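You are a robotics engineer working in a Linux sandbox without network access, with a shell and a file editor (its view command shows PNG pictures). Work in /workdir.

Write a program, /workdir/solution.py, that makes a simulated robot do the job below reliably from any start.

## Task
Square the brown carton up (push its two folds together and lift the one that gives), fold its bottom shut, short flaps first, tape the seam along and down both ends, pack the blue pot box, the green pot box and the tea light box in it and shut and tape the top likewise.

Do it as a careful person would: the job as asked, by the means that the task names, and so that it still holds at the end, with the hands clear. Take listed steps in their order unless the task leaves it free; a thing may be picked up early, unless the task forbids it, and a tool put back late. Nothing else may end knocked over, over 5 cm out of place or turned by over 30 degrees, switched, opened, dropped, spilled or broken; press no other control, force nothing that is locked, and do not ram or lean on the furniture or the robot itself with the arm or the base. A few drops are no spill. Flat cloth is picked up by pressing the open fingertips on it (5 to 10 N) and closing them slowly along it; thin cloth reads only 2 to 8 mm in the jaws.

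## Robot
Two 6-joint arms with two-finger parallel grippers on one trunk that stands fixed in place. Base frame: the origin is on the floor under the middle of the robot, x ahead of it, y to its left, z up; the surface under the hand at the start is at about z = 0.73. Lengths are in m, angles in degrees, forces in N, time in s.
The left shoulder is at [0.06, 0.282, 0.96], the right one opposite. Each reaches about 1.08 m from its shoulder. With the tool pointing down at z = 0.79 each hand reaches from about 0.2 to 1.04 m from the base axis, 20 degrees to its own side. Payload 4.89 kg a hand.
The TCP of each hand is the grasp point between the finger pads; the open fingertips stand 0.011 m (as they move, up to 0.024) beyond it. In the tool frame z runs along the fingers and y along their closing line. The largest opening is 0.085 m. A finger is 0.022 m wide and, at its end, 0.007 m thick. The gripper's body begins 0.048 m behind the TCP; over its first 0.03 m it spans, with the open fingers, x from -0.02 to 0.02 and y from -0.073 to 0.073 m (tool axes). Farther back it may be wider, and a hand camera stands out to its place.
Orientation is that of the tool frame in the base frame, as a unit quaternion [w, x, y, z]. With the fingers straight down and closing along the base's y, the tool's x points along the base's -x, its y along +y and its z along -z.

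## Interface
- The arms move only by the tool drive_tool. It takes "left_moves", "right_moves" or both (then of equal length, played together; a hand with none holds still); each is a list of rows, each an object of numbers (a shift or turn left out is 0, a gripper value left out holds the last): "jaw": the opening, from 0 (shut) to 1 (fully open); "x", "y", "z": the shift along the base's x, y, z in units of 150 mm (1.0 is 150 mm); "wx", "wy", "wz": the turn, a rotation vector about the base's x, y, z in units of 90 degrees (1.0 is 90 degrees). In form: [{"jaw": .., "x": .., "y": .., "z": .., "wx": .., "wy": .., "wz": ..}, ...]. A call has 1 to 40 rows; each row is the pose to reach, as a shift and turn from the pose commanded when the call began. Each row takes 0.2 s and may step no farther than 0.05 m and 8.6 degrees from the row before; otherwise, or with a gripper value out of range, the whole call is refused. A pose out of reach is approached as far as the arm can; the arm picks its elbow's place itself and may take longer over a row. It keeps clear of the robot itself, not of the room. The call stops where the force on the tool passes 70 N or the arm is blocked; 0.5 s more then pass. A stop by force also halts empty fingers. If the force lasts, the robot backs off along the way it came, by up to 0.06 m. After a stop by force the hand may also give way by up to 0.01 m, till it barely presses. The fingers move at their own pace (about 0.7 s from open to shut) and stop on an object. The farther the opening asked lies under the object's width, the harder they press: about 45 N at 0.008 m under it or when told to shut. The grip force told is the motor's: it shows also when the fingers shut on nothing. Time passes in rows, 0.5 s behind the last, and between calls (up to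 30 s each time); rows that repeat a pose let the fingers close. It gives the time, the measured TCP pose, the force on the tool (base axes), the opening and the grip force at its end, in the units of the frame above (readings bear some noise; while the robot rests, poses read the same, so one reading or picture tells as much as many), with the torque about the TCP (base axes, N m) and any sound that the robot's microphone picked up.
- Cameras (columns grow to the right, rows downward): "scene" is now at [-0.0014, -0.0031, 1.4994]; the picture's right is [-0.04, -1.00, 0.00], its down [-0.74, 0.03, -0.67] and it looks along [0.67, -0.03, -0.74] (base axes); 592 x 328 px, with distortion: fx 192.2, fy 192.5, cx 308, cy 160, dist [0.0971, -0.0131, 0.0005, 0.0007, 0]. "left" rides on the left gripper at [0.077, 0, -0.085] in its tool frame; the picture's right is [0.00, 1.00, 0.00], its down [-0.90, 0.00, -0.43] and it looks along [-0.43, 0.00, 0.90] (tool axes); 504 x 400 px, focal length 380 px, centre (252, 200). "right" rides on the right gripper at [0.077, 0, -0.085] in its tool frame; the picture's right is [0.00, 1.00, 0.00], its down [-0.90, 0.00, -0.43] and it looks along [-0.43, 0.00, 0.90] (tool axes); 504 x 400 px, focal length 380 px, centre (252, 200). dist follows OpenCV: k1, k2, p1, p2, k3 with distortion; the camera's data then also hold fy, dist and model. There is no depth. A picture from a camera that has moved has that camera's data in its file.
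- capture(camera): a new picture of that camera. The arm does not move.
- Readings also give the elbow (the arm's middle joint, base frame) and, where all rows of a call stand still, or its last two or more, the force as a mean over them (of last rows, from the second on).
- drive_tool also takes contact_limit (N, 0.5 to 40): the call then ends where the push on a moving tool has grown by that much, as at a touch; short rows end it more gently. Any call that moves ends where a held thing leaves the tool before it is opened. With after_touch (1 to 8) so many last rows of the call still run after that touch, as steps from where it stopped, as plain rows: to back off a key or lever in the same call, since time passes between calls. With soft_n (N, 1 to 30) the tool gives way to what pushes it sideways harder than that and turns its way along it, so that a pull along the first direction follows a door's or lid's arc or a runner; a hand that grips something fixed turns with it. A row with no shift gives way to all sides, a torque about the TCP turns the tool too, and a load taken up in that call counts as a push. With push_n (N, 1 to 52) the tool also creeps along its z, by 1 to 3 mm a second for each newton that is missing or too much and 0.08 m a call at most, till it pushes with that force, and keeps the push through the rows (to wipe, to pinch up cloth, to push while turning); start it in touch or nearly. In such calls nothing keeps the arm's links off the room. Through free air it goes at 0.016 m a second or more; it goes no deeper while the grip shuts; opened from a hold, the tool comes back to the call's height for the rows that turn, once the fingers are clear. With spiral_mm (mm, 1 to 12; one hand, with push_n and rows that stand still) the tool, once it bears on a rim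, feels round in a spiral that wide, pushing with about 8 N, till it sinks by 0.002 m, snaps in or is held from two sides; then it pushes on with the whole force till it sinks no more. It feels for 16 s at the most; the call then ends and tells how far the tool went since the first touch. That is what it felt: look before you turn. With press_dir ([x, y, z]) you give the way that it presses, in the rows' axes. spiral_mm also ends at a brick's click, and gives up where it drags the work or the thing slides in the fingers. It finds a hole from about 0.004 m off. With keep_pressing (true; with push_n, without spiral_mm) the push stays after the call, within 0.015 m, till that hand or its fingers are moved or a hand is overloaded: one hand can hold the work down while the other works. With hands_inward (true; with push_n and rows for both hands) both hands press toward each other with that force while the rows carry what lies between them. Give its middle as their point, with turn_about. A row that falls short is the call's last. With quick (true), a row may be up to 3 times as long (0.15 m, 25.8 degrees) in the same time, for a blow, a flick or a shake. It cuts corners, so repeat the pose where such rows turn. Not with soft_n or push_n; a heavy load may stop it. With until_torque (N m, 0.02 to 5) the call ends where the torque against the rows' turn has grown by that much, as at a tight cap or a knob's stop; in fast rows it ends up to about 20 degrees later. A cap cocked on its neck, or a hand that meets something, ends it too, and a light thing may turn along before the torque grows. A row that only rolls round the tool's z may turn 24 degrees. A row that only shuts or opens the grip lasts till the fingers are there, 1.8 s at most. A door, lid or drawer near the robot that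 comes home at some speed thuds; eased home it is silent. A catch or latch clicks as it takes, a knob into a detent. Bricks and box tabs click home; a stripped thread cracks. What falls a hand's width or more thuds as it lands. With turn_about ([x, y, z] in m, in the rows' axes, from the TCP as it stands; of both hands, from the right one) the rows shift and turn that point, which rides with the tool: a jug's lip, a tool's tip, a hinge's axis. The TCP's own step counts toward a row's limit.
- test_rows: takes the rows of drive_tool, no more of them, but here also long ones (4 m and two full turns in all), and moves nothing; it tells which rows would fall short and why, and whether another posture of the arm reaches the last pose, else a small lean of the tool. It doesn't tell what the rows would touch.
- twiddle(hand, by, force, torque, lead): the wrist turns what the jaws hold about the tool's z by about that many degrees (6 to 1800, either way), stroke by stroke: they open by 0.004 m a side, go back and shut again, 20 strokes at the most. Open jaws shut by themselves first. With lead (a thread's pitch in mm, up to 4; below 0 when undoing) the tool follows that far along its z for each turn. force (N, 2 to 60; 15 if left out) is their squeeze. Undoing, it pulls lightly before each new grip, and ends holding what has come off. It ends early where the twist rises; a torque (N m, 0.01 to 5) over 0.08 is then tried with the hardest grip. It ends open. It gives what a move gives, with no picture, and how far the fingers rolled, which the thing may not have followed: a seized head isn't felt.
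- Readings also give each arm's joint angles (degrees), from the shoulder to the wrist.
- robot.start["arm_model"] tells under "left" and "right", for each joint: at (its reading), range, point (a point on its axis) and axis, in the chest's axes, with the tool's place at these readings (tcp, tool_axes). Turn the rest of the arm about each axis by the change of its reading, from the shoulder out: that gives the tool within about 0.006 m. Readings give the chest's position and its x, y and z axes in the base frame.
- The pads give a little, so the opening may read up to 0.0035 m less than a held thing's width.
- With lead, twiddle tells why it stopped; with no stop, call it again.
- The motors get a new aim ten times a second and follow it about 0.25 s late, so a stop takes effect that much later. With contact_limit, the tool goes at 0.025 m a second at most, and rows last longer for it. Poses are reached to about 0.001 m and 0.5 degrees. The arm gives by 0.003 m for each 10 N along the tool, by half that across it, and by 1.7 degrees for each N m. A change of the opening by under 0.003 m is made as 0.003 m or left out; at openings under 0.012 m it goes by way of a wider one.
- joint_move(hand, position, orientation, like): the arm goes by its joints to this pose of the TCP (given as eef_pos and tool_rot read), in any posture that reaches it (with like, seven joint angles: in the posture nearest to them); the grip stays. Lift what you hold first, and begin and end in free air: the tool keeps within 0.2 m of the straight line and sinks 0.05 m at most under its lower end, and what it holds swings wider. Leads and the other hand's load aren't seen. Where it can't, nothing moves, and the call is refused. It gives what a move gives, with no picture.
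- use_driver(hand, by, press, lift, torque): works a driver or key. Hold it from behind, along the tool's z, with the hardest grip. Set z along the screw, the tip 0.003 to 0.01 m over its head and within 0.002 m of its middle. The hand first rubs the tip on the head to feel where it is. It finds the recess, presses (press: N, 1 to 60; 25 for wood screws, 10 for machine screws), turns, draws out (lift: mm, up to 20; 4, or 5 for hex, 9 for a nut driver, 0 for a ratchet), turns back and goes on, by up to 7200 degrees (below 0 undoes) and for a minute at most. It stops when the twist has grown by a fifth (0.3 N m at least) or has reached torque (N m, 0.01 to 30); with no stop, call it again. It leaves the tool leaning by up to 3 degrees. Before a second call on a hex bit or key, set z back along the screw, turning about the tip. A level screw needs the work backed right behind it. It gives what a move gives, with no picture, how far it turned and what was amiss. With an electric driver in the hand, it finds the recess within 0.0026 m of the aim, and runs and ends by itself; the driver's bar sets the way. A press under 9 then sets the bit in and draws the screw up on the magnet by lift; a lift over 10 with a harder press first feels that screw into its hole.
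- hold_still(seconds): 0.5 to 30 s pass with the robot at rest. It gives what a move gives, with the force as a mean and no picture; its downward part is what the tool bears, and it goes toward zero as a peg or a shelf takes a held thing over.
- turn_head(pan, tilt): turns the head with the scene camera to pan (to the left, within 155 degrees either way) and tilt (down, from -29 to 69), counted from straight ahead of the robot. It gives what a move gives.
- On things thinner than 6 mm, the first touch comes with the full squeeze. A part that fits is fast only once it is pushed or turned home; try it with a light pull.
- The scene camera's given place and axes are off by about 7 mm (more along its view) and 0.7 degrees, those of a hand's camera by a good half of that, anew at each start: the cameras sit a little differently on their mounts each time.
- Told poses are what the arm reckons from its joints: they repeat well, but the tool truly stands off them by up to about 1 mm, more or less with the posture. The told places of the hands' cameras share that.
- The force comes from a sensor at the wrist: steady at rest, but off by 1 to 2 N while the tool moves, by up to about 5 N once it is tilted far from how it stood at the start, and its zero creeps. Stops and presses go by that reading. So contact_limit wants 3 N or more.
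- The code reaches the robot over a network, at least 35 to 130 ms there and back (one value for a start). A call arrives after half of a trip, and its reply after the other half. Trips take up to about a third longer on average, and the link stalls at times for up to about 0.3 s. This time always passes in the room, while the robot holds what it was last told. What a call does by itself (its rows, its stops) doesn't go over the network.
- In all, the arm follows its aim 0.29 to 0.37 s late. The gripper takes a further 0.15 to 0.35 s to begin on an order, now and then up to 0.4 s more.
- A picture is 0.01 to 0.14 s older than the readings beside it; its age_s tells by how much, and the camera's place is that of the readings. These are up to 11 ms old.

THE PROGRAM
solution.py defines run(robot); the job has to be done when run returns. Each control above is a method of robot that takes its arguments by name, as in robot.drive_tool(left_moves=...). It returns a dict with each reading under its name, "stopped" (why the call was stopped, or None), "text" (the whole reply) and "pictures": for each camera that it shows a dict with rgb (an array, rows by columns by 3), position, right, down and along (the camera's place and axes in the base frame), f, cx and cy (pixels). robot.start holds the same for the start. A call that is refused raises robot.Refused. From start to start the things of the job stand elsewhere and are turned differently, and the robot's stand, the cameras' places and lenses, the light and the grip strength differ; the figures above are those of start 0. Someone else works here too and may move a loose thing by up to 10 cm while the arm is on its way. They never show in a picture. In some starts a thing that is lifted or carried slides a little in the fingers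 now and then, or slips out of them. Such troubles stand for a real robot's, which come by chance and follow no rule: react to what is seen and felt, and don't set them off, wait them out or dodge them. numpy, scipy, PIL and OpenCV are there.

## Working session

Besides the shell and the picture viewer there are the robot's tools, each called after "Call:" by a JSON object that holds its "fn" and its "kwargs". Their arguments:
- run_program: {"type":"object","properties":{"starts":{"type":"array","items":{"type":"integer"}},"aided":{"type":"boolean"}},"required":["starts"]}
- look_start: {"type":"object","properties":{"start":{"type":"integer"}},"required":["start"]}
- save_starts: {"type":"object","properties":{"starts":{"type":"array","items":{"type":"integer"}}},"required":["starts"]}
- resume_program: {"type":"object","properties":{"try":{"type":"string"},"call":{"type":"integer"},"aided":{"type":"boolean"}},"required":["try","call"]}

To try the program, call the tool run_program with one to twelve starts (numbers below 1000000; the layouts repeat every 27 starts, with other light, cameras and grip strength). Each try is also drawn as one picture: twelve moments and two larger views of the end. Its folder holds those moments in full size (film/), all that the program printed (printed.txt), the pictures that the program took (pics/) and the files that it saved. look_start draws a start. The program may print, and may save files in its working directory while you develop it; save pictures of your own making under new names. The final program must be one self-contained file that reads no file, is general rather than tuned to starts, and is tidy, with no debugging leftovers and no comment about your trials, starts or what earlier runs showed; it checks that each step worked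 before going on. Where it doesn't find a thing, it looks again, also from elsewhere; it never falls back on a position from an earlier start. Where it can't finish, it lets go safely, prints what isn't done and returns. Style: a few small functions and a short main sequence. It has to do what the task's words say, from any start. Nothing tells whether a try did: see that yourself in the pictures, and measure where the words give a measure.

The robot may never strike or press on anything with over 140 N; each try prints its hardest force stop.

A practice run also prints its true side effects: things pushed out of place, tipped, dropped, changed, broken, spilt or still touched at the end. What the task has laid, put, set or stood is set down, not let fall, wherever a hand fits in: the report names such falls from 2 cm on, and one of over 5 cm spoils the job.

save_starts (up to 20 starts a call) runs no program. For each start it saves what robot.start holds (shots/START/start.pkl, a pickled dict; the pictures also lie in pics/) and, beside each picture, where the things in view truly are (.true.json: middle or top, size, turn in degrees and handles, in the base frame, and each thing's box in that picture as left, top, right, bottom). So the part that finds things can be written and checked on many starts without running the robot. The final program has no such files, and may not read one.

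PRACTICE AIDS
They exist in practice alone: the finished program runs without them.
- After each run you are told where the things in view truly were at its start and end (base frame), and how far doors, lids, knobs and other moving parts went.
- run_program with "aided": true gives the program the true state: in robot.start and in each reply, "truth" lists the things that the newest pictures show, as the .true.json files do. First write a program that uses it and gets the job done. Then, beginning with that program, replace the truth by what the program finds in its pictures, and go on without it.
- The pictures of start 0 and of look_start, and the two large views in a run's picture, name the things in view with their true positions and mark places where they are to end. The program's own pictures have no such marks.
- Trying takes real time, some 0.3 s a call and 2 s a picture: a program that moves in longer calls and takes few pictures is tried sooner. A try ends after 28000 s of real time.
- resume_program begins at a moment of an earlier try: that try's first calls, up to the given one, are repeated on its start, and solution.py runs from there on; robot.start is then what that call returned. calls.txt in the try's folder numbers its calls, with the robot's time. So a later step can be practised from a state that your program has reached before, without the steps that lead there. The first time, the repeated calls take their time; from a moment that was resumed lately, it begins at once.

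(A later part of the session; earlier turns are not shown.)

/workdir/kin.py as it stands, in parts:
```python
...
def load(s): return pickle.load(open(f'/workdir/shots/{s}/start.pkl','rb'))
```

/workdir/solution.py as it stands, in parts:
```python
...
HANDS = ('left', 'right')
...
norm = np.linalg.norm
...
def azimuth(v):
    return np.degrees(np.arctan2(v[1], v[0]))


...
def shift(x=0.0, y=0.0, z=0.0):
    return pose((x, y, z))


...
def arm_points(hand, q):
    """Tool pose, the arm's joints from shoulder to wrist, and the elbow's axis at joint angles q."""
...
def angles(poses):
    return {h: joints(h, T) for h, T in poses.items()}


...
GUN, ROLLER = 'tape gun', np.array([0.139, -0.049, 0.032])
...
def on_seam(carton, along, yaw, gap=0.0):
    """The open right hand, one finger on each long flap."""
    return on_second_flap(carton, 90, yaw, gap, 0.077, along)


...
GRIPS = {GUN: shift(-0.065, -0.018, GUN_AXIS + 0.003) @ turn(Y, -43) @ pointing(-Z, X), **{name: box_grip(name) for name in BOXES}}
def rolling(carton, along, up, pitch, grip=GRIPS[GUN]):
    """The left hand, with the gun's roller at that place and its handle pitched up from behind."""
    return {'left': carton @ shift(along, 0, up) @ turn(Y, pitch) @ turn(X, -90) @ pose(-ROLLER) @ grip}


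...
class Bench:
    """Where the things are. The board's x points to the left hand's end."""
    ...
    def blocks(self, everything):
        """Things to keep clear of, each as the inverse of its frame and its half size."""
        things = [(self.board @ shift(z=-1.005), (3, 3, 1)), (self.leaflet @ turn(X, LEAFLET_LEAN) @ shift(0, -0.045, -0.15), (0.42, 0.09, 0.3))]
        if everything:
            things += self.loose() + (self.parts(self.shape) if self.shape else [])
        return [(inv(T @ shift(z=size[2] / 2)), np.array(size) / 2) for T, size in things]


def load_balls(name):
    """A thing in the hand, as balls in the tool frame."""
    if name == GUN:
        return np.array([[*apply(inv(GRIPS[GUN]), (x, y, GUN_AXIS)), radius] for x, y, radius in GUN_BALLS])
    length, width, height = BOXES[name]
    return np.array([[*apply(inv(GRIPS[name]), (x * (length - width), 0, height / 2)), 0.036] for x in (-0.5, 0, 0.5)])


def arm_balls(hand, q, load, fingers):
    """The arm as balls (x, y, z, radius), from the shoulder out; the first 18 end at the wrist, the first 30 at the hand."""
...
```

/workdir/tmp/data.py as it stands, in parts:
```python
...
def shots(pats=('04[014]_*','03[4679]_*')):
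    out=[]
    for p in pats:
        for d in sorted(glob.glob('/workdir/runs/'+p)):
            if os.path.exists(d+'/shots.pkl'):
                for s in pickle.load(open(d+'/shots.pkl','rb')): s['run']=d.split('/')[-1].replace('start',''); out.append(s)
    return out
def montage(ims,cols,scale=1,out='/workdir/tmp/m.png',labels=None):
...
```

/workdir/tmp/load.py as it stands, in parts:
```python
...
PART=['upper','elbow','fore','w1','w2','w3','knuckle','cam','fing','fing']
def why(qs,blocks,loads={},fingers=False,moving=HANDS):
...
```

```bash
cd /workdir; cat tmp/load.py; cat tmp/data.py; cat tmp/v2.py; cat tmp/resume.py; cat tmp/ed.py; sed -n '318,326p' runs/045_start83/calls.txt | cut -c1-600
```

```text
import sys,time; sys.path.insert(0,'/workdir')
exec(''.join(open('/workdir/src/%s.py'%n).read() for n in ('a_core','b_poses','c_plan')))
import plan; from plan import WORLDS,layout
np.set_printoptions(precision=3,suppress=True,linewidth=200)
def flat_of(s):
    t=layout(s)['brown carton inside']; return pose([*t['top'][:2],0.742])@turn(Z,t['yaw'])@shift(0.07,0.045)@turn(Z,180)
import pickle
LEAF={**pickle.load(open('/workdir/tmp/leaf0.pkl','rb')),**pickle.load(open('/workdir/tmp/leaf1.pkl','rb'))}
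def bench_of(s):
    B,leaf=WORLDS[s]; T=layout(s); b=Bench(B@turn(Z,180),LEAF[s]); on=lambda t: pose([*t['centre'][:2],0.742])@turn(Z,t['yaw'])
    b.lying={n:on(T[n]) for n in BOXES}
    b.lying[GUN]=on(T['red tape gun']) if 'red tape gun' in T else B@shift(-0.3)@turn(Z,85)
    b.note('flat carton',flat_of(s)); return b
PART=['upper','elbow','fore','w1','w2','w3','knuckle','cam','fing','fing']
def why(qs,blocks,loads={},fingers=False,moving=HANDS):
    out=[]; arms=[]; n=10 if fingers else 8
    nm=lambda i: PART[i//6] if i<6*n else 'load'
    for h,q in qs.items():
        b=arm_balls(h,q,loads.get(h),fingers); arms.append(b); l=(q[:,None]-JOINT_RANGE).dot([[1,0],[0,-1]]).min(axis=1)
        if h not in moving: continue
        out+=[(0.817*(1-cosd(q[2]/2))-0.004,h+' far'),(0.006*l.min(),h+' lim%d'%l.argmin()),(0.004*(82-abs(abs(q[4])-90)),h+' sing'),(from_trunk(*b[18:].T),h+' trunk')]
        for k,(T,half) in enumerate(blocks):
            d=norm(np.maximum(abs(apply(T,b[:,:3]))-half,0),axis=1)-b[:,3]; out.append((d.min(),'%s %s block%d'%(h,nm(d.argmin()),k)))
    if len(arms)==2:
        a,b=arms; d=norm(a[:,None,:3]-b[:,:3],axis=2)-a[:,None,3]-b[:,3]; i,j=np.unravel_index(d.argmin(),d.shape); out.append((d.min(),nm(i)+'-'+nm(j)))
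    m=min(out); return round(float(m[0]),3),m[1]
import pickle,glob,collections,os
def shots(pats=('04[014]_*','03[4679]_*')):
    out=[]
    for p in pats:
        for d in sorted(glob.glob('/workdir/runs/'+p)):
            if os.path.exists(d+'/shots.pkl'):
                for s in pickle.load(open(d+'/shots.pkl','rb')): s['run']=d.split('/')[-1].replace('start',''); out.append(s)
    return out
def montage(ims,cols,scale=1,out='/workdir/tmp/m.png',labels=None):
    import cv2,numpy as np
    ims=[cv2.resize(np.ascontiguousarray(i[...,::-1] if i.ndim==3 else np.dstack([i]*3)),None,fx=scale,fy=scale,interpolation=cv2.INTER_AREA) for i in ims]
    H=max(i.shape[0] for i in ims); W=max(i.shape[1] for i in ims); m=np.zeros(((len(ims)+cols-1)//cols*H,cols*W,3),np.uint8)
    for k,im in enumerate(ims):
        if labels: cv2.putText(im,str(labels[k]),(3,13),0,0.42,(0,255,255),1)
        m[k//cols*H:k//cols*H+im.shape[0],k%cols*W:k%cols*W+im.shape[1]]=im
    cv2.imwrite(out,m)
exec(open('/workdir/tmp/v1.py').read())
exec(open('/workdir/src/d2_eyes.py').read())
z=open('/workdir/src/z_dev.py').read(); exec(z[z.index('def off'):z.index('def inspect_ends')])
import os
def calibrate(pics,six=True):
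    vs=[View(p,PICTURE,np.zeros((0,4))) for p in pics]
    def F(v): return pose(PICTURE[:3,:3]@v[:3])@pose(R=Rotation.from_rotvec(np.radians(v[3:])).as_matrix())
    m=max((refined(vs,lambda v:fingers_shape(F(np.r_[v,0,0,0])),np.zeros(3),np.array([.003,.003,.005])) for _ in range(2)),key=lambda m:m.support())
    m2=refined(vs,lambda v:fingers_shape(F(v)),np.r_[m.values,0,0,0],np.array([.001,.001,.001,.25,.25,.25]))
    return F(np.r_[m.values,0,0,0]),F(m2.values),m.support(),m2.support()
MP='/workdir/tmp/mounts.pkl'
MOUNTS=pickle.load(open(MP,'rb')) if os.path.exists(MP) else {}
def mount(S,run,h,kind=1):
    if (run,h) not in MOUNTS:
        pics=[s['pic'] for s in S if s['run']==run and s['camera']==h and s['reading'][h+'_grip_width']>0.084][:2]
        MOUNTS[run,h]=calibrate(pics) if pics else (np.eye(4),np.eye(4),0,0); pickle.dump(MOUNTS,open(MP,'wb'))
    return inv(PICTURE)@inv(MOUNTS[run,h][kind])@PICTURE if kind>=0 else np.eye(4)
def view_of(S,s,kind=1,held=False):
    r,c=s['reading'],s['camera']; balls=[]
    for h in HANDS:
        T=tool_of(r,h); balls.append(finger_balls(T,r[h+'_grip_width']))
        if h!=c: balls.append(arm_balls(h,joints(h,T),None,False))
    return View(s['pic'],cam_of(s['pic'])@(mount(S,s['run'],c,kind) if c!='scene' else np.eye(4)),np.vstack(balls))
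def groups(S):
    out=[]
    for s in S:
        if s.get('shape') is None or s['shape'].startswith('dev'): continue
        if out and out[-1][-1]['run']==s['run'] and out[-1][-1]['n']==s['n']-1 and out[-1][-1]['tag']==s['tag']: out[-1].append(s)
        else: out.append([s])
    return out
def truth_of(g):
    K={}
    for s in g: K.update(s['truth'])
    return K
class Fake:
    def __init__(s,start): s.start=start; s.queue={}; s.last=start
    def capture(s,camera): return {'pictures':{camera:s.queue[camera]}}
def fake_eyes(start):
    r=Fake(start); return Eyes(r,Arms(r))
def true_K(i):
    import json; K={}
    for c in ('scene','left','right'):
        t=json.load(open('/workdir/shots/%d/pics/000_%s.true.json'%(i,c))); t=t['things'] if isinstance(t,dict) else t
        K.update({x['name']:x for x in t})
    return K
def on(t,z=0.742,more=0): return pose([*t['centre'][:2],z])@turn(Z,t['yaw']+more)
exec(open('/workdir/src/d_truth.py').read().split('class ')[0])
def true_board(i): r=LAYOUTS[i%27]; return pose([*r[2:4],0.742])@turn(Z,r[4]+180)
"""resume.py truth|dev RUN method occurrence < code   (code runs with job, arms, robot)"""
import sys,glob,pickle,subprocess,base64,textwrap
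mode,run,name,k=sys.argv[1:5]; d=glob.glob('/workdir/runs/%03d_*'%int(run))[0]
S=pickle.load(open(d+'/states.pkl','rb')); n,_,args,blob=[s for s in S if s[1]==name][int(k)]
calls=[l.split() for l in open(d+'/calls.txt')]
while calls[n-1][3]=='capture': n-=1
subprocess.run(['bash','/workdir/build.sh',mode])
open('/workdir/solution.py','a').write('\n\nimport base64\nFIRST=%d\ndef plain_run(robot):\n    job=restored(robot,base64.b64decode(%r)); arms=job.arms\n'%(n,base64.b64encode(blob))+textwrap.indent(sys.stdin.read(),'    '))
print('try',d.split('/')[-1],'call',n)
def sub(p, *pairs):
    p='/workdir/src/'+p if '/' not in p else p
    s=open(p).read()
    for a,b in pairs:
        assert s.count(a)==1,(p,a,s.count(a))
        s=s.replace(a,b)
    open(p,'w').write(s)
def cut(p,a,b,new):
    p='/workdir/src/'+p if '/' not in p else p
    s=open(p).read(); i=s.index(a); j=s.index(b,i) if b else len(s); open(p,'w').write(s[:i]+new+s[j:])
A,B,C,D1,D2,E,ZD='a_core.py b_poses.py c_plan.py d1_match.py d2_eyes.py e_steps.py z_dev.py'.split()
318 729.5 s drive_tool
319 730.7 s drive_tool
320 732.0 s drive_tool
321 733.3 s drive_tool
322 734.6 s drive_tool
323 735.5 s drive_tool
324 738.3 s drive_tool
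325 741.2 s drive_tool
326 749.4 s drive_tool
```

```bash
cd /workdir; export OMP_NUM_THREADS=1 OPENBLAS_NUM_THREADS=1; python3 - <<'EOF'
exec(open('tmp/data.py').read())
S=shots(['045_start83'])
sel=[s for s in S if s['n'] in (212,218,224,208,207)] 
for s in S:
    if 'green pot box' in s['truth']:
        t=s['truth']['green pot box']; print(s['n'],s['tag'],s['camera'],t['centre'],t['yaw'],t.get('tilt'))
montage([s['pic']['rgb'] for s in sel],2,labels=[s['n'] for s in sel])
EOF
cat runs/045_start83/printed.txt | tail -20
```

```text
1 survey>glance scene [0.525, -0.389, 0.761] 82.0 17
4 survey>survey left [0.525, -0.389, 0.761] 82.0 17
5 survey>survey right [0.525, -0.389, 0.761] 82.0 17
8 survey>survey left [0.525, -0.389, 0.761] 82.0 17
9 survey>survey right [0.525, -0.389, 0.761] 82.0 17
11 square_up>make_room>locate>find left [0.525, -0.389, 0.761] 82.0 17
14 square_up>approach>confirm>find left [0.525, -0.389, 0.761] 82.0 17
15 square_up>approach>confirm>find right [0.525, -0.389, 0.761] 82.0 17
41 square_up>locate>find right [0.525, -0.389, 0.761] 82.0 16
43 fold_short_flaps>approach>confirm>find left [0.525, -0.389, 0.761] 82.0 16
44 fold_short_flaps>approach>confirm>find right [0.525, -0.389, 0.761] 82.0 16
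53 fold_long_flaps>approach>confirm>find left [0.525, -0.389, 0.761] 82.0 16
54 fold_long_flaps>approach>confirm>find right [0.525, -0.389, 0.761] 82.0 16
71 fold_long_flaps>locate>find left [0.525, -0.389, 0.761] 82.0 16
74 tape>take>confirm>find left [0.525, -0.389, 0.761] 82.0 16
81 tape>start_tape>grip>held left [0.525, -0.389, 0.761] 82.0 16
126 tape>put_down>grip>held left [0.526, -0.39, 0.761] 82.0 16
139 tape>put_down>find left [0.526, -0.39, 0.761] 82.0 16
141 tape>locate>find right [0.526, -0.39, 0.761] 82.0 16
144 turn_over>approach>confirm>find left [0.526, -0.39, 0.761] 82.0 16
145 turn_over>approach>confirm>find right [0.526, -0.39, 0.761] 82.0 16
178 turn_over>locate>find left [0.526, -0.39, 0.761] 82.0 16
180 spread_long_flaps>approach>confirm>find left [0.526, -0.39, 0.761] 82.0 16
181 spread_long_flaps>approach>confirm>find right [0.526, -0.39, 0.761] 82.0 16
185 pack>locate>find right [0.526, -0.39, 0.761] 82.0 16
189 pack>carry>take>confirm>find right [0.526, -0.39, 0.761] 82.0 16
195 pack>carry>put_down>grip>held right [0.526, -0.39, 0.761] 82.0 16
207 pack>carry>put_down>find right [0.526, -0.39, 0.761] 82.0 16
209 pack>locate>find right [0.526, -0.39, 0.761] 82.0 16
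212 pack>carry>take>confirm>find right [0.526, -0.39, 0.761] 82.0 16
218 locate>find right [0.578, -0.402, 0.751] 93.0 0
220 pack>locate>find left [0.578, -0.402, 0.751] 93.0 0
223 pack>carry>take>confirm>find right [0.578, -0.402, 0.751] 93.0 0
230 pack>carry>put_down>grip>held right [0.569, 0.044, 0.959] -44.0 0
242 pack>carry>put_down>find right [0.569, 0.045, 0.767] -44.0 0
244 pack>locate>find right [0.569, 0.045, 0.767] -44.0 0
248 pack>carry>take>confirm>find right [0.569, 0.045, 0.767] -44.0 0
254 pack>carry>put_down>grip>held right [0.569, 0.045, 0.767] -44.0 0
266 pack>carry>put_down>find right [0.569, 0.044, 0.767] -44.0 0
268 fold_short_flaps>approach>confirm>find left [0.569, 0.044, 0.767] -44.0 0
269 fold_short_flaps>approach>confirm>find right [0.569, 0.044, 0.767] -44.0 0
278 fold_long_flaps>approach>confirm>find left [0.569, 0.044, 0.767] -44.0 0
279 fold_long_flaps>approach>confirm>find right [0.569, 0.044, 0.767] -44.0 0
297 fold_long_flaps>locate>find left [0.57, 0.042, 0.767] -43.0 0
300 tape>take>confirm>find left [0.571, 0.042, 0.767] -43.0 0
307 tape>start_tape>grip>held left [0.571, 0.042, 0.767] -43.0 0
328 let_go>put_down>grip>held left [0.571, 0.042, 0.767] -43.0 0
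341 let_go>put_down>find left [0.571, 0.042, 0.767] -43.0 0
Stopped: out of reach, approached as far as the arm can: row 1 (row 1: the arm would meet the other arm; short by 0.012 m and 1.0 degrees). Not done: tape the seam of the top, take the hands away.
blue pot box; 214:stop; 216:the green pot box is not where it should be; 322:stop; 323:stop; 323:out of reach, approached as far as the arm can: row 1 (row 1: the arm would meet the other arm; short by 0.012 m and 1.0 degrees)
```

View /workdir/tmp/m.png

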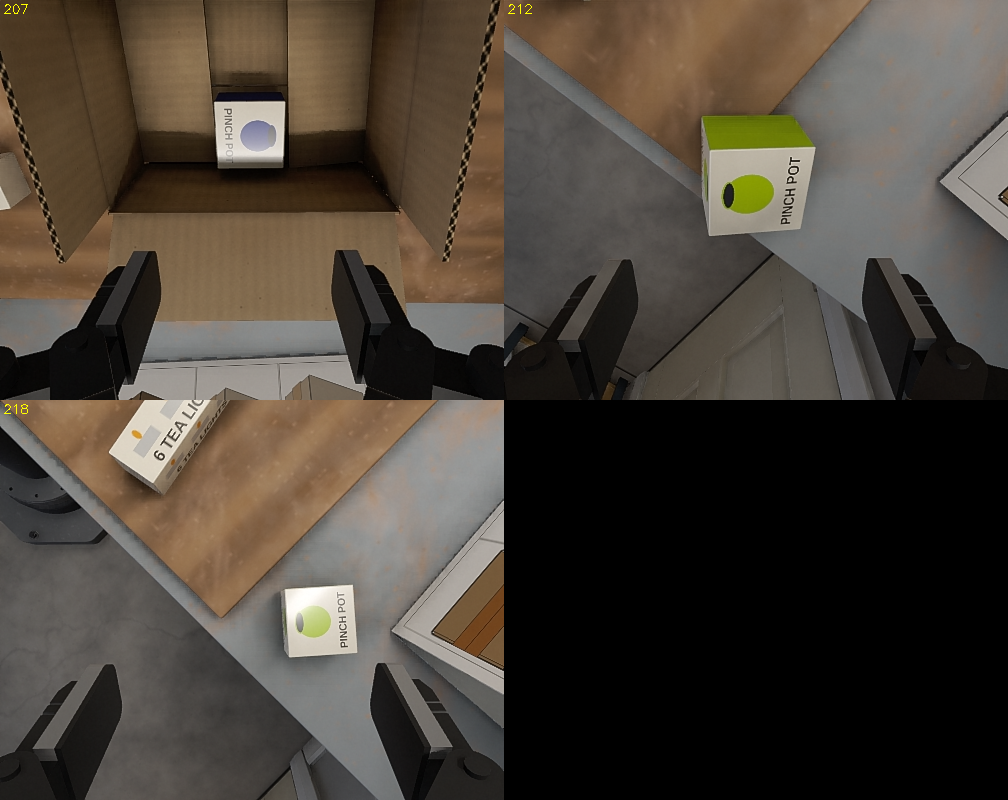

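```bash
cd /workdir; export OMP_NUM_THREADS=1 OPENBLAS_NUM_THREADS=1; python3 - <<'EOF'
exec(open('tmp/load.py').read())
S=pickle.load(open('runs/045_start83/states.pkl','rb'))
print([(s[0],s[1]) for s in S])
n,_,a,blob=[s for s in S if s[1]=='tape'][1]
st,mounts,held=pickle.loads(blob)
b=Bench(None,None); vars(b).update(st['bench']); c=b.carton; print(c[:3,3],azimuth(c[:3,0]),st['yaw'], st['spot'][:3,3], azimuth(st['spot'][:3,0]))
g=GRIPS[GUN]@shift(0.0015,0,0.0003)
for al in (-0.135,-0.115,-0.1,-0.09,-0.08,-0.07,-0.04):
  for yaw in (20,35,50):
    stn={**rolling(c,al,0.009,70,g),**on_seam(c,0.05,yaw,-0.008)}
    print(al,yaw,stn['left'][:3,3],why(angles(stn),b.blocks(False),{'left':load_balls(GUN)}),angles(stn))
EOF
cat runs/043_start4/printed.txt | head -20; grep -n "test_rows" -B12 -A12 runs/043_start4/solution.py | tail -50
```

```text
[(0, 'survey'), (9, 'square_up'), (41, 'fold_short_flaps'), (51, 'fold_long_flaps'), (71, 'tape'), (141, 'turn_over'), (178, 'spread_long_flaps'), (183, 'pack'), (185, 'carry'), (207, 'pack'), (209, 'carry'), (218, 'pack'), (220, 'carry'), (242, 'pack'), (244, 'carry'), (266, 'fold_short_flaps'), (276, 'fold_long_flaps'), (297, 'tape'), (323, 'let_go')]
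[0.592 0.025 0.849] 46.898930106086425 35 [0.587 0.033 0.742] 44.53681611704989
-0.135 20 [ 0.432 -0.145  1.038] (0.0, 'w2-elbow') {'left': array([ 52.496,  18.347, 109.996, 175.185, 110.457,  -8.313]), 'right': array([ 17.577,  42.075,  82.05 , 116.386,  50.632,  77.906])}
-0.135 35 [ 0.432 -0.145  1.038] (0.01, 'w3-elbow') {'left': array([ 52.496,  18.347, 109.996, 175.185, 110.457,  -8.313]), 'right': array([ 17.461,  39.2  ,  91.452, 135.302,  50.226,  97.245])}
-0.135 50 [ 0.432 -0.145  1.038] (-0.009, 'load-w2') {'left': array([ 52.496,  18.347, 109.996, 175.185, 110.457,  -8.313]), 'right': array([ 18.34 ,  37.722,  98.58 , 153.355,  53.252, 117.143])}
-0.115 20 [ 0.446 -0.131  1.038] (0.011, 'w2-elbow') {'left': array([ 50.253,  17.571, 111.224, 176.182, 108.814,  -9.933]), 'right': array([ 17.577,  42.075,  82.05 , 116.386,  50.632,  77.906])}
-0.115 35 [ 0.446 -0.131  1.038] (0.022, 'w3-elbow') {'left': array([ 50.253,  17.571, 111.224, 176.182, 108.814,  -9.933]), 'right': array([ 17.461,  39.2  ,  91.452, 135.302,  50.226,  97.245])}
-0.115 50 [ 0.446 -0.131  1.038] (-0.017, 'load-w2') {'left': array([ 50.253,  17.571, 111.224, 176.182, 108.814,  -9.933]), 'right': array([ 18.34 ,  37.722,  98.58 , 153.355,  53.252, 117.143])}
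-0.1 20 [ 0.456 -0.12   1.038] (0.02, 'w3-elbow') {'left': array([ 48.54 ,  17.032, 112.071, 176.869, 107.549, -11.15 ]), 'right': array([ 17.577,  42.075,  82.05 , 116.386,  50.632,  77.906])}
-0.1 35 [ 0.456 -0.12   1.038] (0.02, 'load-w2') {'left': array([ 48.54 ,  17.032, 112.071, 176.869, 107.549, -11.15 ]), 'right': array([ 17.461,  39.2  ,  91.452, 135.302,  50.226,  97.245])}
-0.1 50 [ 0.456 -0.12   1.038] (-0.021, 'load-w2') {'left': array([ 48.54 ,  17.032, 112.071, 176.869, 107.549, -11.15 ]), 'right': array([ 18.34 ,  37.722,  98.58 , 153.355,  53.252, 117.143])}
-0.09 20 [ 0.463 -0.112  1.038] (0.027, 'w3-elbow') {'left': array([ 47.384,  16.693, 112.599, 177.298, 106.692, -11.96 ]), 'right': array([ 17.577,  42.075,  82.05 , 116.386,  50.632,  77.906])}
-0.09 35 [ 0.463 -0.112  1.038] (0.017, 'load-w2') {'left': array([ 47.384,  16.693, 112.599, 177.298, 106.692, -11.96 ]), 'right': array([ 17.461,  39.2  ,  91.452, 135.302,  50.226,  97.245])}
-0.09 50 [ 0.463 -0.112  1.038] (-0.022, 'load-w2') {'left': array([ 47.384,  16.693, 112.599, 177.298, 106.692, -11.96 ]), 'right': array([ 18.34 ,  37.722,  98.58 , 153.355,  53.252, 117.143])}
-0.08 20 [ 0.47  -0.105  1.038] (0.034, 'w3-elbow') {'left': array([ 46.219,  16.372, 113.099, 177.703, 105.824, -12.771]), 'right': array([ 17.577,  42.075,  82.05 , 116.386,  50.632,  77.906])}
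-0.08 35 [ 0.47  -0.105  1.038] (0.015, 'load-w2') {'left': array([ 46.219,  16.372, 113.099, 177.703, 105.824, -12.771]), 'right': array([ 17.461,  39.2  ,  91.452, 135.302,  50.226,  97.245])}
-0.08 50 [ 0.47  -0.105  1.038] (-0.022, 'load-w2') {'left': array([ 46.219,  16.372, 113.099, 177.703, 105.824, -12.771]), 'right': array([ 18.34 ,  37.722,  98.58 , 153.355,  53.252, 117.143])}
-0.07 20 [ 0.477 -0.098  1.038] (0.037, 'load-knuckle') {'left': array([ 45.045,  16.068, 113.57 , 178.085, 104.947, -13.58 ]), 'right': array([ 17.577,  42.075,  82.05 , 116.386,  50.632,  77.906])}
-0.07 35 [ 0.477 -0.098  1.038] (0.014, 'load-w2') {'left': array([ 45.045,  16.068, 113.57 , 178.085, 104.947, -13.58 ]), 'right': array([ 17.461,  39.2  ,  91.452, 135.302,  50.226,  97.245])}
-0.07 50 [ 0.477 -0.098  1.038] (-0.02, 'load-w2') {'left': array([ 45.045,  16.068, 113.57 , 178.085, 104.947, -13.58 ]), 'right': array([ 18.34 ,  37.722,  98.58 , 153.355,  53.252, 117.143])}
-0.04 20 [ 0.497 -0.076  1.038] (0.016, 'load-knuckle') {'left': array([ 41.475,  15.263, 114.807, 179.087, 102.264, -16.002]), 'right': array([ 17.577,  42.075,  82.05 , 116.386,  50.632,  77.906])}
-0.04 35 [ 0.497 -0.076  1.038] (0.008, 'load-knuckle') {'left': array([ 41.475,  15.263, 114.807, 179.087, 102.264, -16.002]), 'right': array([ 17.461,  39.2  ,  91.452, 135.302,  50.226,  97.245])}
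-0.04 50 [ 0.497 -0.076  1.038] (-0.008, 'load-w2') {'left': array([ 41.475,  15.263, 114.807, 179.087, 102.264, -16.002]), 'right': array([ 18.34 ,  37.722,  98.58 , 153.355,  53.252, 117.143])}
667-        L=pose(tgt+unit(rng.normal(0,1,3)+[0,1,0])*0.14+L[:3,2]*rng.uniform(0,0.28),L[:3,:3])
668-        st={'left':L,**R}
669-        st={h:pose(T[:3,3]+rng.normal(0,.012,3))@turn(rng.normal(size=3),rng.normal(0,6))@pose(R=T[:3,:3]) for h,T in st.items()}
670-        if not ok(st): continue
671-        d,n=gap(angles(st))
672-        if d<-0.03: continue
673-        far={'left':pose(n*(0.11-d))@st['left'],'right':st['right']}; near={'left':pose(n*(-0.025-d))@st['left'],'right':st['right']}
674-        if not(ok(far) and ok(near)): continue
675-        a,b=angles(far),angles(near)
676-        path=[{h:q0[h]+(a[h]-q0[h])*t for h in HANDS} for t in np.linspace(0,1,11)[1:]]+[{h:a[h]+(b[h]-a[h])*t for h in HANDS} for t in np.linspace(0,1,31)[1:]]
677-        if min(gap(q)[0] for q in path[:10])<0.06 or gap(b)[0]>0: continue
678-        if max(norm(rotvec(arms.aim[h],arm_points(h,q[h])[0])) for q in path for h in HANDS)>172: continue
679:        try: r=robot.test_rows(**{h+'_moves':[arms._row(h,arm_points(h,q[h])[0],None) for q in path] for h in HANDS})
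680-        except robot.Refused as e:
681-            print('refused',e); continue
682-        out.append((k,path,r['text']))
683-        if len(out)<0: print(k,r['text'])
684-    pickle.dump(out,open('probe.pkl','wb'))
```

```bash
cd /workdir; export OMP_NUM_THREADS=1 OPENBLAS_NUM_THREADS=1; python3 - <<'EOF'
exec(open('tmp/load.py').read())
S=pickle.load(open('runs/045_start83/states.pkl','rb'))
n,_,a,blob=[s for s in S if s[1]=='tape'][1]
st,mounts,held=pickle.loads(blob)
b=Bench(None,None); vars(b).update(st['bench']); c=b.carton
g=GRIPS[GUN]@shift(0.0015,0,0.0003)
for al in (-0.1,-0.088,-0.07):
    stn={**rolling(c,al,0.009,70,g),**on_seam(c,0.05,35,-0.008)}
    qs=angles(stn); A,B=(arm_balls(h,qs[h],None,True) for h in HANDS)
    d=norm(A[:,None,:3]-B[:,:3],axis=2)-A[:,None,3]-B[:,3]
    D=d.reshape(10,6,10,6).min(axis=(1,3))
    print(al,[(PART[i],PART[j],round(D[i,j],3)) for i,j in zip(*np.unravel_index(np.argsort(D.ravel())[:7],D.shape))])
print([np.round(p,3) for p in arm_points('right',qs['right'])[1]],[np.round(p,3) for p in arm_points('left',qs['left'])[1]])
P=pickle.load(open('runs/043_start4/probe.pkl','rb')); print(len(P)); 
for k,path,t in P[:3]: print(k,t[:700])
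EOF
sed -n 640,668p runs/043_start4/solution.py; ls tmp | tr '\n' ' '
```

```text
-0.1 [('fing', 'w2', np.float64(0.007)), ('fing', 'w1', np.float64(0.024)), ('w3', 'elbow', np.float64(0.031)), ('w2', 'elbow', np.float64(0.034)), ('fing', 'w2', np.float64(0.046)), ('knuckle', 'w2', np.float64(0.07)), ('fing', 'w1', np.float64(0.071))]
-0.088 [('fing', 'w2', np.float64(0.007)), ('fing', 'w1', np.float64(0.021)), ('fing', 'w2', np.float64(0.037)), ('w3', 'elbow', np.float64(0.039)), ('w2', 'elbow', np.float64(0.043)), ('fing', 'w1', np.float64(0.061)), ('knuckle', 'w2', np.float64(0.068))]
-0.07 [('fing', 'w2', np.float64(0.01)), ('fing', 'w1', np.float64(0.018)), ('fing', 'w2', np.float64(0.024)), ('fing', 'w1', np.float64(0.048)), ('w3', 'elbow', np.float64(0.053)), ('w2', 'elbow', np.float64(0.056)), ('knuckle', 'w2', np.float64(0.065))]
[array([ 0.06, -0.42,  0.96]), array([ 0.316, -0.339,  1.289]), array([ 0.6  , -0.25 ,  1.034]), array([ 0.56 , -0.123,  1.034]), array([ 0.655, -0.093,  1.042])] [array([0.06, 0.42, 0.96]), array([0.143, 0.337, 1.368]), array([0.356, 0.123, 1.118]), array([0.262, 0.029, 1.118]), array([ 0.309, -0.018,  1.193])]
220
1 left hand would fall short: row 33, 34, 35, 36, 37, 38, 39, 40 (row 33: the arm would meet the other arm; short by 0.005 m and 0.0 degrees; no clear posture reaches the last pose from here)
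1 left hand would fall short: row 29, 30, 31, 32, 33, 34, 35, 36, 37, 38, 39, 40 (row 29: the arm would meet the other arm; short by 0.005 m and 0.0 degrees; no clear posture reaches the last pose from here)
2 left hand would fall short: row 31, 32, 33, 34, 35, 36, 37, 38, 39, 40 (row 31: the arm would meet the other arm; short by 0.006 m and 0.0 degrees; no clear posture reaches the last pose from here)
    places += [bench.board @ shift(x, -0.205, -0.012) for x in np.arange(-0.35, 0.36, 0.02)]
    places = [T for T in places if norm(T[:2, 3]) < 0.88]
    gaps = [min(0.035, box_gap(name, T, others, spot)) for T in places]
    return [T for T, gap in sorted(zip(places, gaps), key=lambda pair: apart(pair[0], here) - 20 * pair[1]) if gap > 0.008]

import pickle
def run(robot):
    arms=Arms(robot); rng=np.random.default_rng(1); out=[]
    q0={h:joints(h,arms.aim[h]) for h in HANDS}
    def gap(qs):
        a,b=(arm_balls(h,qs[h],None,True) for h in HANDS)
        d=norm(a[:,None,:3]-b[:,:3],axis=2)-a[:,None,3]-b[:,3]; i,j=np.unravel_index(d.argmin(),d.shape)
        return d.min(),unit(a[i,:3]-b[j,:3])
    def ok(st):
        for h,T in st.items():
            q=joints(h,T)
            if not(norm(arm_points(h,q)[0]-T)<1e-3 and (q>JOINT_RANGE[:,0]+2).all() and (q<JOINT_RANGE[:,1]-1).all() and 12<abs(q[4])<168): return False
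            if from_trunk(*arm_balls(h,q,None,True)[18:].T)<0.02: return False
        return True
    while len(out)<220:
        c=pose((rng.uniform(.48,.66),rng.uniform(-.08,.2),rng.choice([.85,.917])))@turn(Z,rng.uniform(20,65))
        yaw=rng.choice([20,35,50]); k=rng.integers(10)
        first,second=on_seam(c,0.05,yaw),on_seam(c,-0.045,yaw)
        k=rng.integers(3); R=[first,second,{'right':pose((0.45,-0.45,1.05))@pointing(-Z,-X)}][k]
        pts=arm_points('right',joints('right',R['right']))[1]; t=rng.uniform(-0.5,0.9)
        tgt=pts[1]+(pts[2]-pts[1])*t if t>0 else pts[1]+(pts[0]-pts[1])*-t
        L=rolling(c,-0.15,-0.046,rng.uniform(20,110))['left'] if rng.random()<0.8 else pointing(unit(-Z+rng.normal(0,.4,3)),heading(rng.uniform(0,360)))
        L=pose(tgt+unit(rng.normal(0,1,3)+[0,1,0])*0.14+L[:3,2]*rng.uniform(0,0.28),L[:3,:3])
        st={'left':L,**R}
body.pkl calfit.py data.py dry.py dryall.sh ed.py ev0.pkl ev1.pkl evalfind.py evalglance.py evalheld.py evalsurvey.py evshow.py fitarm.py fitarm2.py g0.txt g1.txt geofit.py gunfit.py ims.pkl leaf0.pkl leaf1.pkl load.py log.sh m.png m2.png mont.py mounts.pkl o1.txt o2.txt plot.py pm.py rect.py resume.py s1.py s25.py scan.py scan2.py scan3.py scan4.py spots.pkl t1.py t2.py t3.py t4.py t5.py t6.py t7.py t8.py t9.py v0.py v1.py v2.py 
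```

```bash
cd /workdir; export OMP_NUM_THREADS=1 OPENBLAS_NUM_THREADS=1; cat tmp/fitarm.py; echo ------; cat tmp/fitarm2.py; python3 - <<'EOF'
exec(open('tmp/load.py').read())
import collections
P=pickle.load(open('runs/043_start4/probe.pkl','rb'))
res=collections.defaultdict(list)
for k,path,t in P:
    m=re.search(r'row (\d+): the arm would meet the other arm; short by ([\d.]+) m',t)
    if not m: res['none'].append(0); continue
    i=int(m.group(1))-1
    qs=path[i-1]
    A,B=(arm_balls(h,qs[h],None,True) for h in HANDS)
    d=norm(A[:,None,:3]-B[:,:3],axis=2)-A[:,None,3]-B[:,3]
    i,j=np.unravel_index(d.argmin(),d.shape)
    res[PART[i//6],PART[j//6]].append(d.min())
for k,v in res.items(): print(k,len(v),np.round(np.percentile(v,[0,25,50,75,100]),3))
EOF
```

```text
import sys; sys.path.insert(0,'/workdir/tmp')
from load import *
import pickle,re,collections
P=sum((pickle.load(open('/workdir/runs/%s_start4/probe.pkl'%r,'rb')) for r in sys.argv[1:] or ['042','043']),[])
def gap(qs):
    a,b=(arm_balls(h,qs[h],None,True) for h in HANDS)
    d=norm(a[:,None,:3]-b[:,:3],axis=2)-a[:,None,3]-b[:,3]; i,j=np.unravel_index(d.argmin(),d.shape)
    return d.min(),PART[i//6]+'-'+PART[j//6]
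R=collections.defaultdict(list); DATA=[]
for k,path,text in P:
    m=re.search(r'\(row (\d+): ([^;]*); short by ([\d.]+)',text)
    if not m: d,p=gap(path[-1]); R[(int(k),p)].append('<%d'%(d*1000)); DATA.append((path[-1],None)); continue
    r=int(m.group(1))
    if 'other arm' not in m.group(2) or r<12: R[(int(k),'odd')].append((r,m.group(2)[:30],round(gap(path[r-1])[0],3))); continue
    d,p=gap(path[r-2]); R[(int(k),p)].append('%d'%(d*1000)); DATA.append((path[r-2],path[r-1]))
if __name__=='__main__':
    for k in sorted(R): print(k,*R[k])
------
exec(open('/workdir/tmp/fitarm.py').read().replace("if __name__=='__main__'","if 0"))
from scipy.optimize import least_squares
P0=dict(uo=.138,ur=.06,e0=.16,e1=0,er=.06,fo=0,fr=.045,fr2=.045,w1a=.02,w1r=.042,w2a=.25,w2r=.042,w3a=.267,w3r=.042,kr=.02,cr=.027,gr=.013)
def balls(h,q,p):
    T,(base,elbow,w1,w2,w3),side=arm_points(h,q)
    R=[(base-p['uo']*side,p['ur'],elbow-p['uo']*side,p['ur']),(elbow-p['e0']*side,p['er'],elbow+p['e1']*side,p['er']),(elbow+p['fo']*side,p['fr'],w1+p['fo']*side,p['fr2']),(w1+p['w1a']*side,p['w1r'],w2,p['w1r']),(w2+p['w2a']*(w2-w3),p['w2r'],w3,p['w2r'])]
    tool=[((0,0,-p['w3a']),(0,0,-.11),p['w3r']),((0,-.045,-.066),(0,.045,-.066),p['kr']),((0,0,-.09),(.07,0,-.09),p['cr'])]+[((0,s*.05,-.04),(0,s*.038,.008),p['gr']) for s in(-1,1)]
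    e=np.array([(*a,r,*b,s) for a,r,b,s in R]+[(*apply(T,a),r,*apply(T,b),r) for a,b,r in tool]); t=np.linspace(0,1,N)[:,None,None]
    return (e[:,:4]*(1-t)+e[:,4:]*t).transpose(1,0,2).reshape(-1,4)
def g(qs,p):
    a,b=(balls(h,qs[h],p) for h in HANDS); d=norm(a[:,None,:3]-b[:,:3],axis=2)-a[:,None,3]-b[:,3]; d[5*N:,5*N:]=1
    i,j=np.unravel_index(d.argmin(),d.shape); return d.min(),PART[i//N]+'-'+PART[j//N]
D=[(a,b) for a,b in DATA if b is not None]
def res(x):
    p=dict(zip(P0,x)); return np.r_[[(g(a,p)[0]+g(b,p)[0])/2 for a,b in D],0.1*(x-x0)]
x0=np.array(list(P0.values()),float)
for N in (6,14):
    r=res(x0); print(N,'before',r.std(),r.max())
s=least_squares(res,x0,loss='soft_l1',f_scale=0.003,max_nfev=12); p=dict(zip(P0,s.x)); print({k:round(float(v),3) for k,v in p.items()}); r=res(s.x)[:len(D)]; print(r.std(),np.percentile(r,[0,5,50,95,100]))
for (a,b),x in zip(D,r):
    if abs(x)>0.008: print(g(a,p)[1],round(x,3),end='; ')
('w3', 'elbow') 32 [-0.04  -0.022 -0.017 -0.013  0.007]
('w2', 'elbow') 58 [-0.042 -0.032 -0.023 -0.017  0.014]
('w3', 'w2') 8 [-0.004 -0.002 -0.001  0.002  0.016]
('fore', 'w3') 2 [0.006 0.007 0.009 0.01  0.011]
('knuckle', 'elbow') 6 [-0.026 -0.012 -0.008 -0.005  0.003]
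('fing', 'w2') 3 [-0.01  -0.007 -0.003  0.002  0.008]
('cam', 'elbow') 18 [-0.046 -0.025 -0.019 -0.013 -0.006]
('fing', 'fore') 15 [-0.011 -0.005 -0.     0.011  0.018]
('fing', 'knuckle') 2 [-0.018 -0.017 -0.017 -0.017 -0.016]
('w2', 'fore') 12 [-0.015 -0.012 -0.009 -0.009  0.006]
('fing', 'elbow') 11 [-0.038 -0.022 -0.018 -0.012  0.007]
('cam', 'w1') 1 [0.01 0.01 0.01 0.01 0.01]
('cam', 'fore') 16 [-0.021 -0.017 -0.012 -0.007  0.004]
('knuckle', 'fore') 6 [-0.005 -0.002  0.002  0.015  0.024]
('cam', 'w2') 1 [-0.002 -0.002 -0.002 -0.002 -0.002]
('knuckle', 'w2') 2 [0.004 0.005 0.007 0.008 0.01 ]
('cam', 'w3') 5 [-0.012 -0.003 -0.002  0.002  0.005]
('w1', 'elbow') 10 [-0.041 -0.033 -0.014 -0.005  0.002]
('w2', 'w2') 3 [0.002 0.006 0.011 0.011 0.011]
('fore', 'w2') 2 [0.006 0.007 0.008 0.009 0.01 ]
('w1', 'w3') 2 [-0.006 -0.005 -0.004 -0.003 -0.003]
('w1', 'fore') 1 [0.003 0.003 0.003 0.003 0.003]
('w3', 'fore') 2 [-0.008 -0.003  0.001  0.006  0.01 ]
('w1', 'w2') 1 [-0.002 -0.002 -0.002 -0.002 -0.002]
none 1 [0. 0. 0. 0. 0.]
```

```bash
cd /workdir; export OMP_NUM_THREADS=1 OPENBLAS_NUM_THREADS=1; time python3 tmp/fitarm2.py; cat tmp/dry.py; cat tmp/dryall.sh
```

```text
6 before 0.010869910134666812 0.05013121921952299
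14 before 0.01080091743595769 0.05013121921952299
{'uo': 0.183, 'ur': 0.05, 'e0': 0.138, 'e1': -0.037, 'er': 0.073, 'fo': -0.007, 'fr': 0.027, 'fr2': 0.06, 'w1a': 0.025, 'w1r': 0.04, 'w2a': 0.251, 'w2r': 0.038, 'w3a': 0.273, 'w3r': 0.041, 'kr': 0.035, 'cr': 0.022, 'gr': 0.009}
0.006656932753204199 [-0.023 -0.008 -0.     0.014  0.031]
w2-w3 0.014; knuckle-upper 0.008; fing-w2 0.01; fing-w2 0.012; knuckle-upper 0.011; w2-w3 0.01; knuckle-upper 0.017; fing-w2 0.03; w2-w3 0.017; fing-w2 0.011; knuckle-fore 0.023; knuckle-fore 0.009; knuckle-elbow -0.008; knuckle-elbow -0.011; knuckle-fore -0.014; knuckle-fore -0.009; cam-fore 0.008; cam-elbow 0.011; cam-w2 0.023; w3-elbow 0.011; cam-w2 0.013; fing-fore 0.023; w1-elbow 0.014; w2-elbow -0.008; knuckle-fore -0.01; cam-w2 0.031; w2-fore 0.019; fing-elbow -0.017; w3-elbow 0.016; cam-elbow -0.012; knuckle-elbow 0.022; cam-fore -0.008; knuckle-fore 0.014; knuckle-fore 0.016; w2-elbow -0.009; knuckle-elbow -0.023; cam-fore -0.008; knuckle-elbow 0.01; w3-elbow -0.008; w1-w3 -0.011; w1-elbow 0.011; knuckle-fore -0.009; knuckle-fore 0.018; knuckle-fore -0.011; w1-elbow 0.011; knuckle-fore 0.018; w1-elbow 0.016; knuckle-w2 -0.01; w3-w2 0.011; knuckle-fore 0.02; cam-elbow 0.01; knuckle-elbow 0.011; w3-upper -0.011; knuckle-elbow -0.008; """kinematic dry run: ideal robot, ideal eyes; reports tight places"""
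import sys,traceback; sys.path.insert(0,'/workdir/tmp')
import load; from load import *
exec(open('/workdir/src/e_steps.py').read(),load.__dict__)
import pickle
class Fake:
    Refused=RuntimeError
    def __init__(s,n):
        s.start=pickle.load(open(f'/workdir/shots/{n}/start.pkl','rb')); s.n=n; s.last={k:v for k,v in s.start.items() if k!='pictures'}; s.calls=0; s.t=0; s.worst={}; s.pics=0
        s.T={h:pose(s.last[h+'_eef_pos'],Rotation.from_quat(np.roll(s.last[h+'_tool_rot'],-1)).as_matrix()) for h in HANDS}; s.job=None
    def drive_tool(s,contact_limit=None,**kw):
        s.calls+=1; T0=dict(s.T); n=len(next(iter(kw.values()))); s.t+=0.2*n+0.7; assert n<=40
        st=[f.name for f in traceback.extract_stack()]; tag='>'.join(x for x in st[st.index('run')+1:-1] if x not in('glide','slide','swing','persist','_drive','<lambda>'))
        for k in range(n):
            for h in HANDS:
                if h+'_moves' not in kw: continue
                r=kw[h+'_moves'][k]; T=pose(T0[h][:3,3]+0.15*np.array([r['x'],r['y'],r['z']]),Rotation.from_rotvec(np.radians([r['wx'],r['wy'],r['wz']])*90).as_matrix()@T0[h][:3,:3])
                assert apart(T,s.T[h])<0.05 and norm(rotvec(T,s.T[h]))<8.6,(tag,apart(T,s.T[h]),norm(rotvec(T,s.T[h])))
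                jump=abs(joints(h,T)-joints(h,s.T[h])).max()
                if jump>30: s.worst[tag+' JUMP']=(-jump,h)
                s.T[h]=T
                if 'jaw' in r: s.last[h+'_grip_width']=max(r['jaw']*0.085+0.003,0.022)
            b=s.job.bench
            if b:
                w=why(angles(s.T),b.blocks('travel' in tag),{h:l for h,l in b.loads.items() if 'travel' in tag or 'roll' in tag or '_tape' in tag},'travel' in tag,[h for h in HANDS if h+'_moves' in kw])
                s.worst[tag]=min(s.worst.get(tag,(9,'')),w)
        for h in HANDS: s.last[h+'_eef_pos']=s.T[h][:3,3]; s.last[h+'_tool_rot']=np.roll(Rotation.from_matrix(s.T[h][:3,:3]).as_quat(),1); s.last[h+'_grip_force']=8
        return dict(s.last,stopped=None,text='heard: rip\nheard: snap')
class Eyes:
    def __init__(s,robot,arms): s.r=robot
    def glance(s): b=world(s.r.n); return Bench(b.board,b.leaflet)
    def survey(s,bench): vars(bench).update(vars(world(s.r.n))); return []
    def find(s,shape,guess,hands,reach): s.r.pics+=len(hands); return guess
    def held(s,name,hand): s.r.pics+=1; return GRIPS[name]
MOVE=np.eye(4)
def world(n):
    b=bench_of(n); M=pose(b.board[:3,3])@MOVE@pose(-b.board[:3,3])
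    b.board,b.leaflet,b.carton=M@b.board,M@b.leaflet,M@b.carton@turn(Z,90-90*GIVES); b.lying={k:M@T for k,T in b.lying.items()}; return b
load.facing=lambda frame,d: frame if frame[:3,0]@d>0 else frame@turn(Z,180)
zs=open('/workdir/src/z_dev.py').read(); exec(zs[zs.index('def inspect_ends'):zs.index('def carton_state')],load.__dict__); Fake.capture=lambda s,camera:None
load.Eyes=Eyes; GIVES=1
def feel(s,station,values,along,newtons,**o):
    k=int(len(values)*0.55); s.glide([station(values[0])]*3)
    for v in values[1:k+1]: s.glide([station(v)]*3)
    return values[k]
load.Arms.feel=feel
def rot(s,up,*places):
    for a,p in places: s.roll((a,0.009,p))
    return 0.0105
load.Job.roll_on_top=rot
init=load.Job.__init__
def init2(s,robot): init(s,robot); robot.job=s
load.Job.__init__=init2
r0=load.route
def route2(bench,start,goal):
    t=time.time(); w=r0(bench,start,goal); t=time.time()-t
    L=sum(max(abs(a[h]-b[h]).max() for h in goal) for a,b in zip(w,w[1:])); L0=max(abs(start[h]-goal[h]).max() for h in goal)
    P=[(h,a[h]+(b[h]-a[h])*u) for a,b in zip(w,w[1:]) for h in goal for u in np.linspace(0,1,12)]; top=max(arm_points(h,q)[0][2,3] for h,q in P)
    if t>4 or L>1.5*L0+20 or top>1.35: print('      route',[f.name for f in traceback.extract_stack()][-5:-2],'%.1f s'%t,len(w),round(L),round(L0),'top %.2f'%top,'elbow %.0f'%min(q[2] for h,q in P))
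    return w
load.route=route2
for a in sys.argv[1:]:
    if a=='mirror': GIVES=-1; continue
    if ',' in a: x,y,w=map(float,a.split(',')); MOVE=shift(x,y)@turn(Z,w); continue
    r=Fake(int(a)); t0=time.time(); err=''
    try: load.run(r)
    except Exception as e: err=' TROUBLE %s at %s'%(e,[f.name for f in traceback.extract_tb(e.__traceback__)][2:])
    print('start',a,'calls',r.calls,'pics',r.pics,'sim %.0f s'%r.t,'cpu %.0f'%(time.time()-t0),err)
    for k,v in r.worst.items():
        if v[0]<0.008: print('     ',k,v)
cd /workdir; export OMP_NUM_THREADS=1 OPENBLAS_NUM_THREADS=1
(python3 tmp/dry.py $1 0 1 2 3 4 5 6 7 8 9 10 11 12 13 > tmp/o1.txt 2>&1 &  python3 tmp/dry.py $1 14 15 16 17 18 19 20 21 22 23 24 25 26 > tmp/o2.txt 2>&1; wait); cat tmp/o1.txt tmp/o2.txt | grep -v "put_down>travel.*load block"
real	1m55.029s
user	1m51.804s
sys	0m0.201s
```

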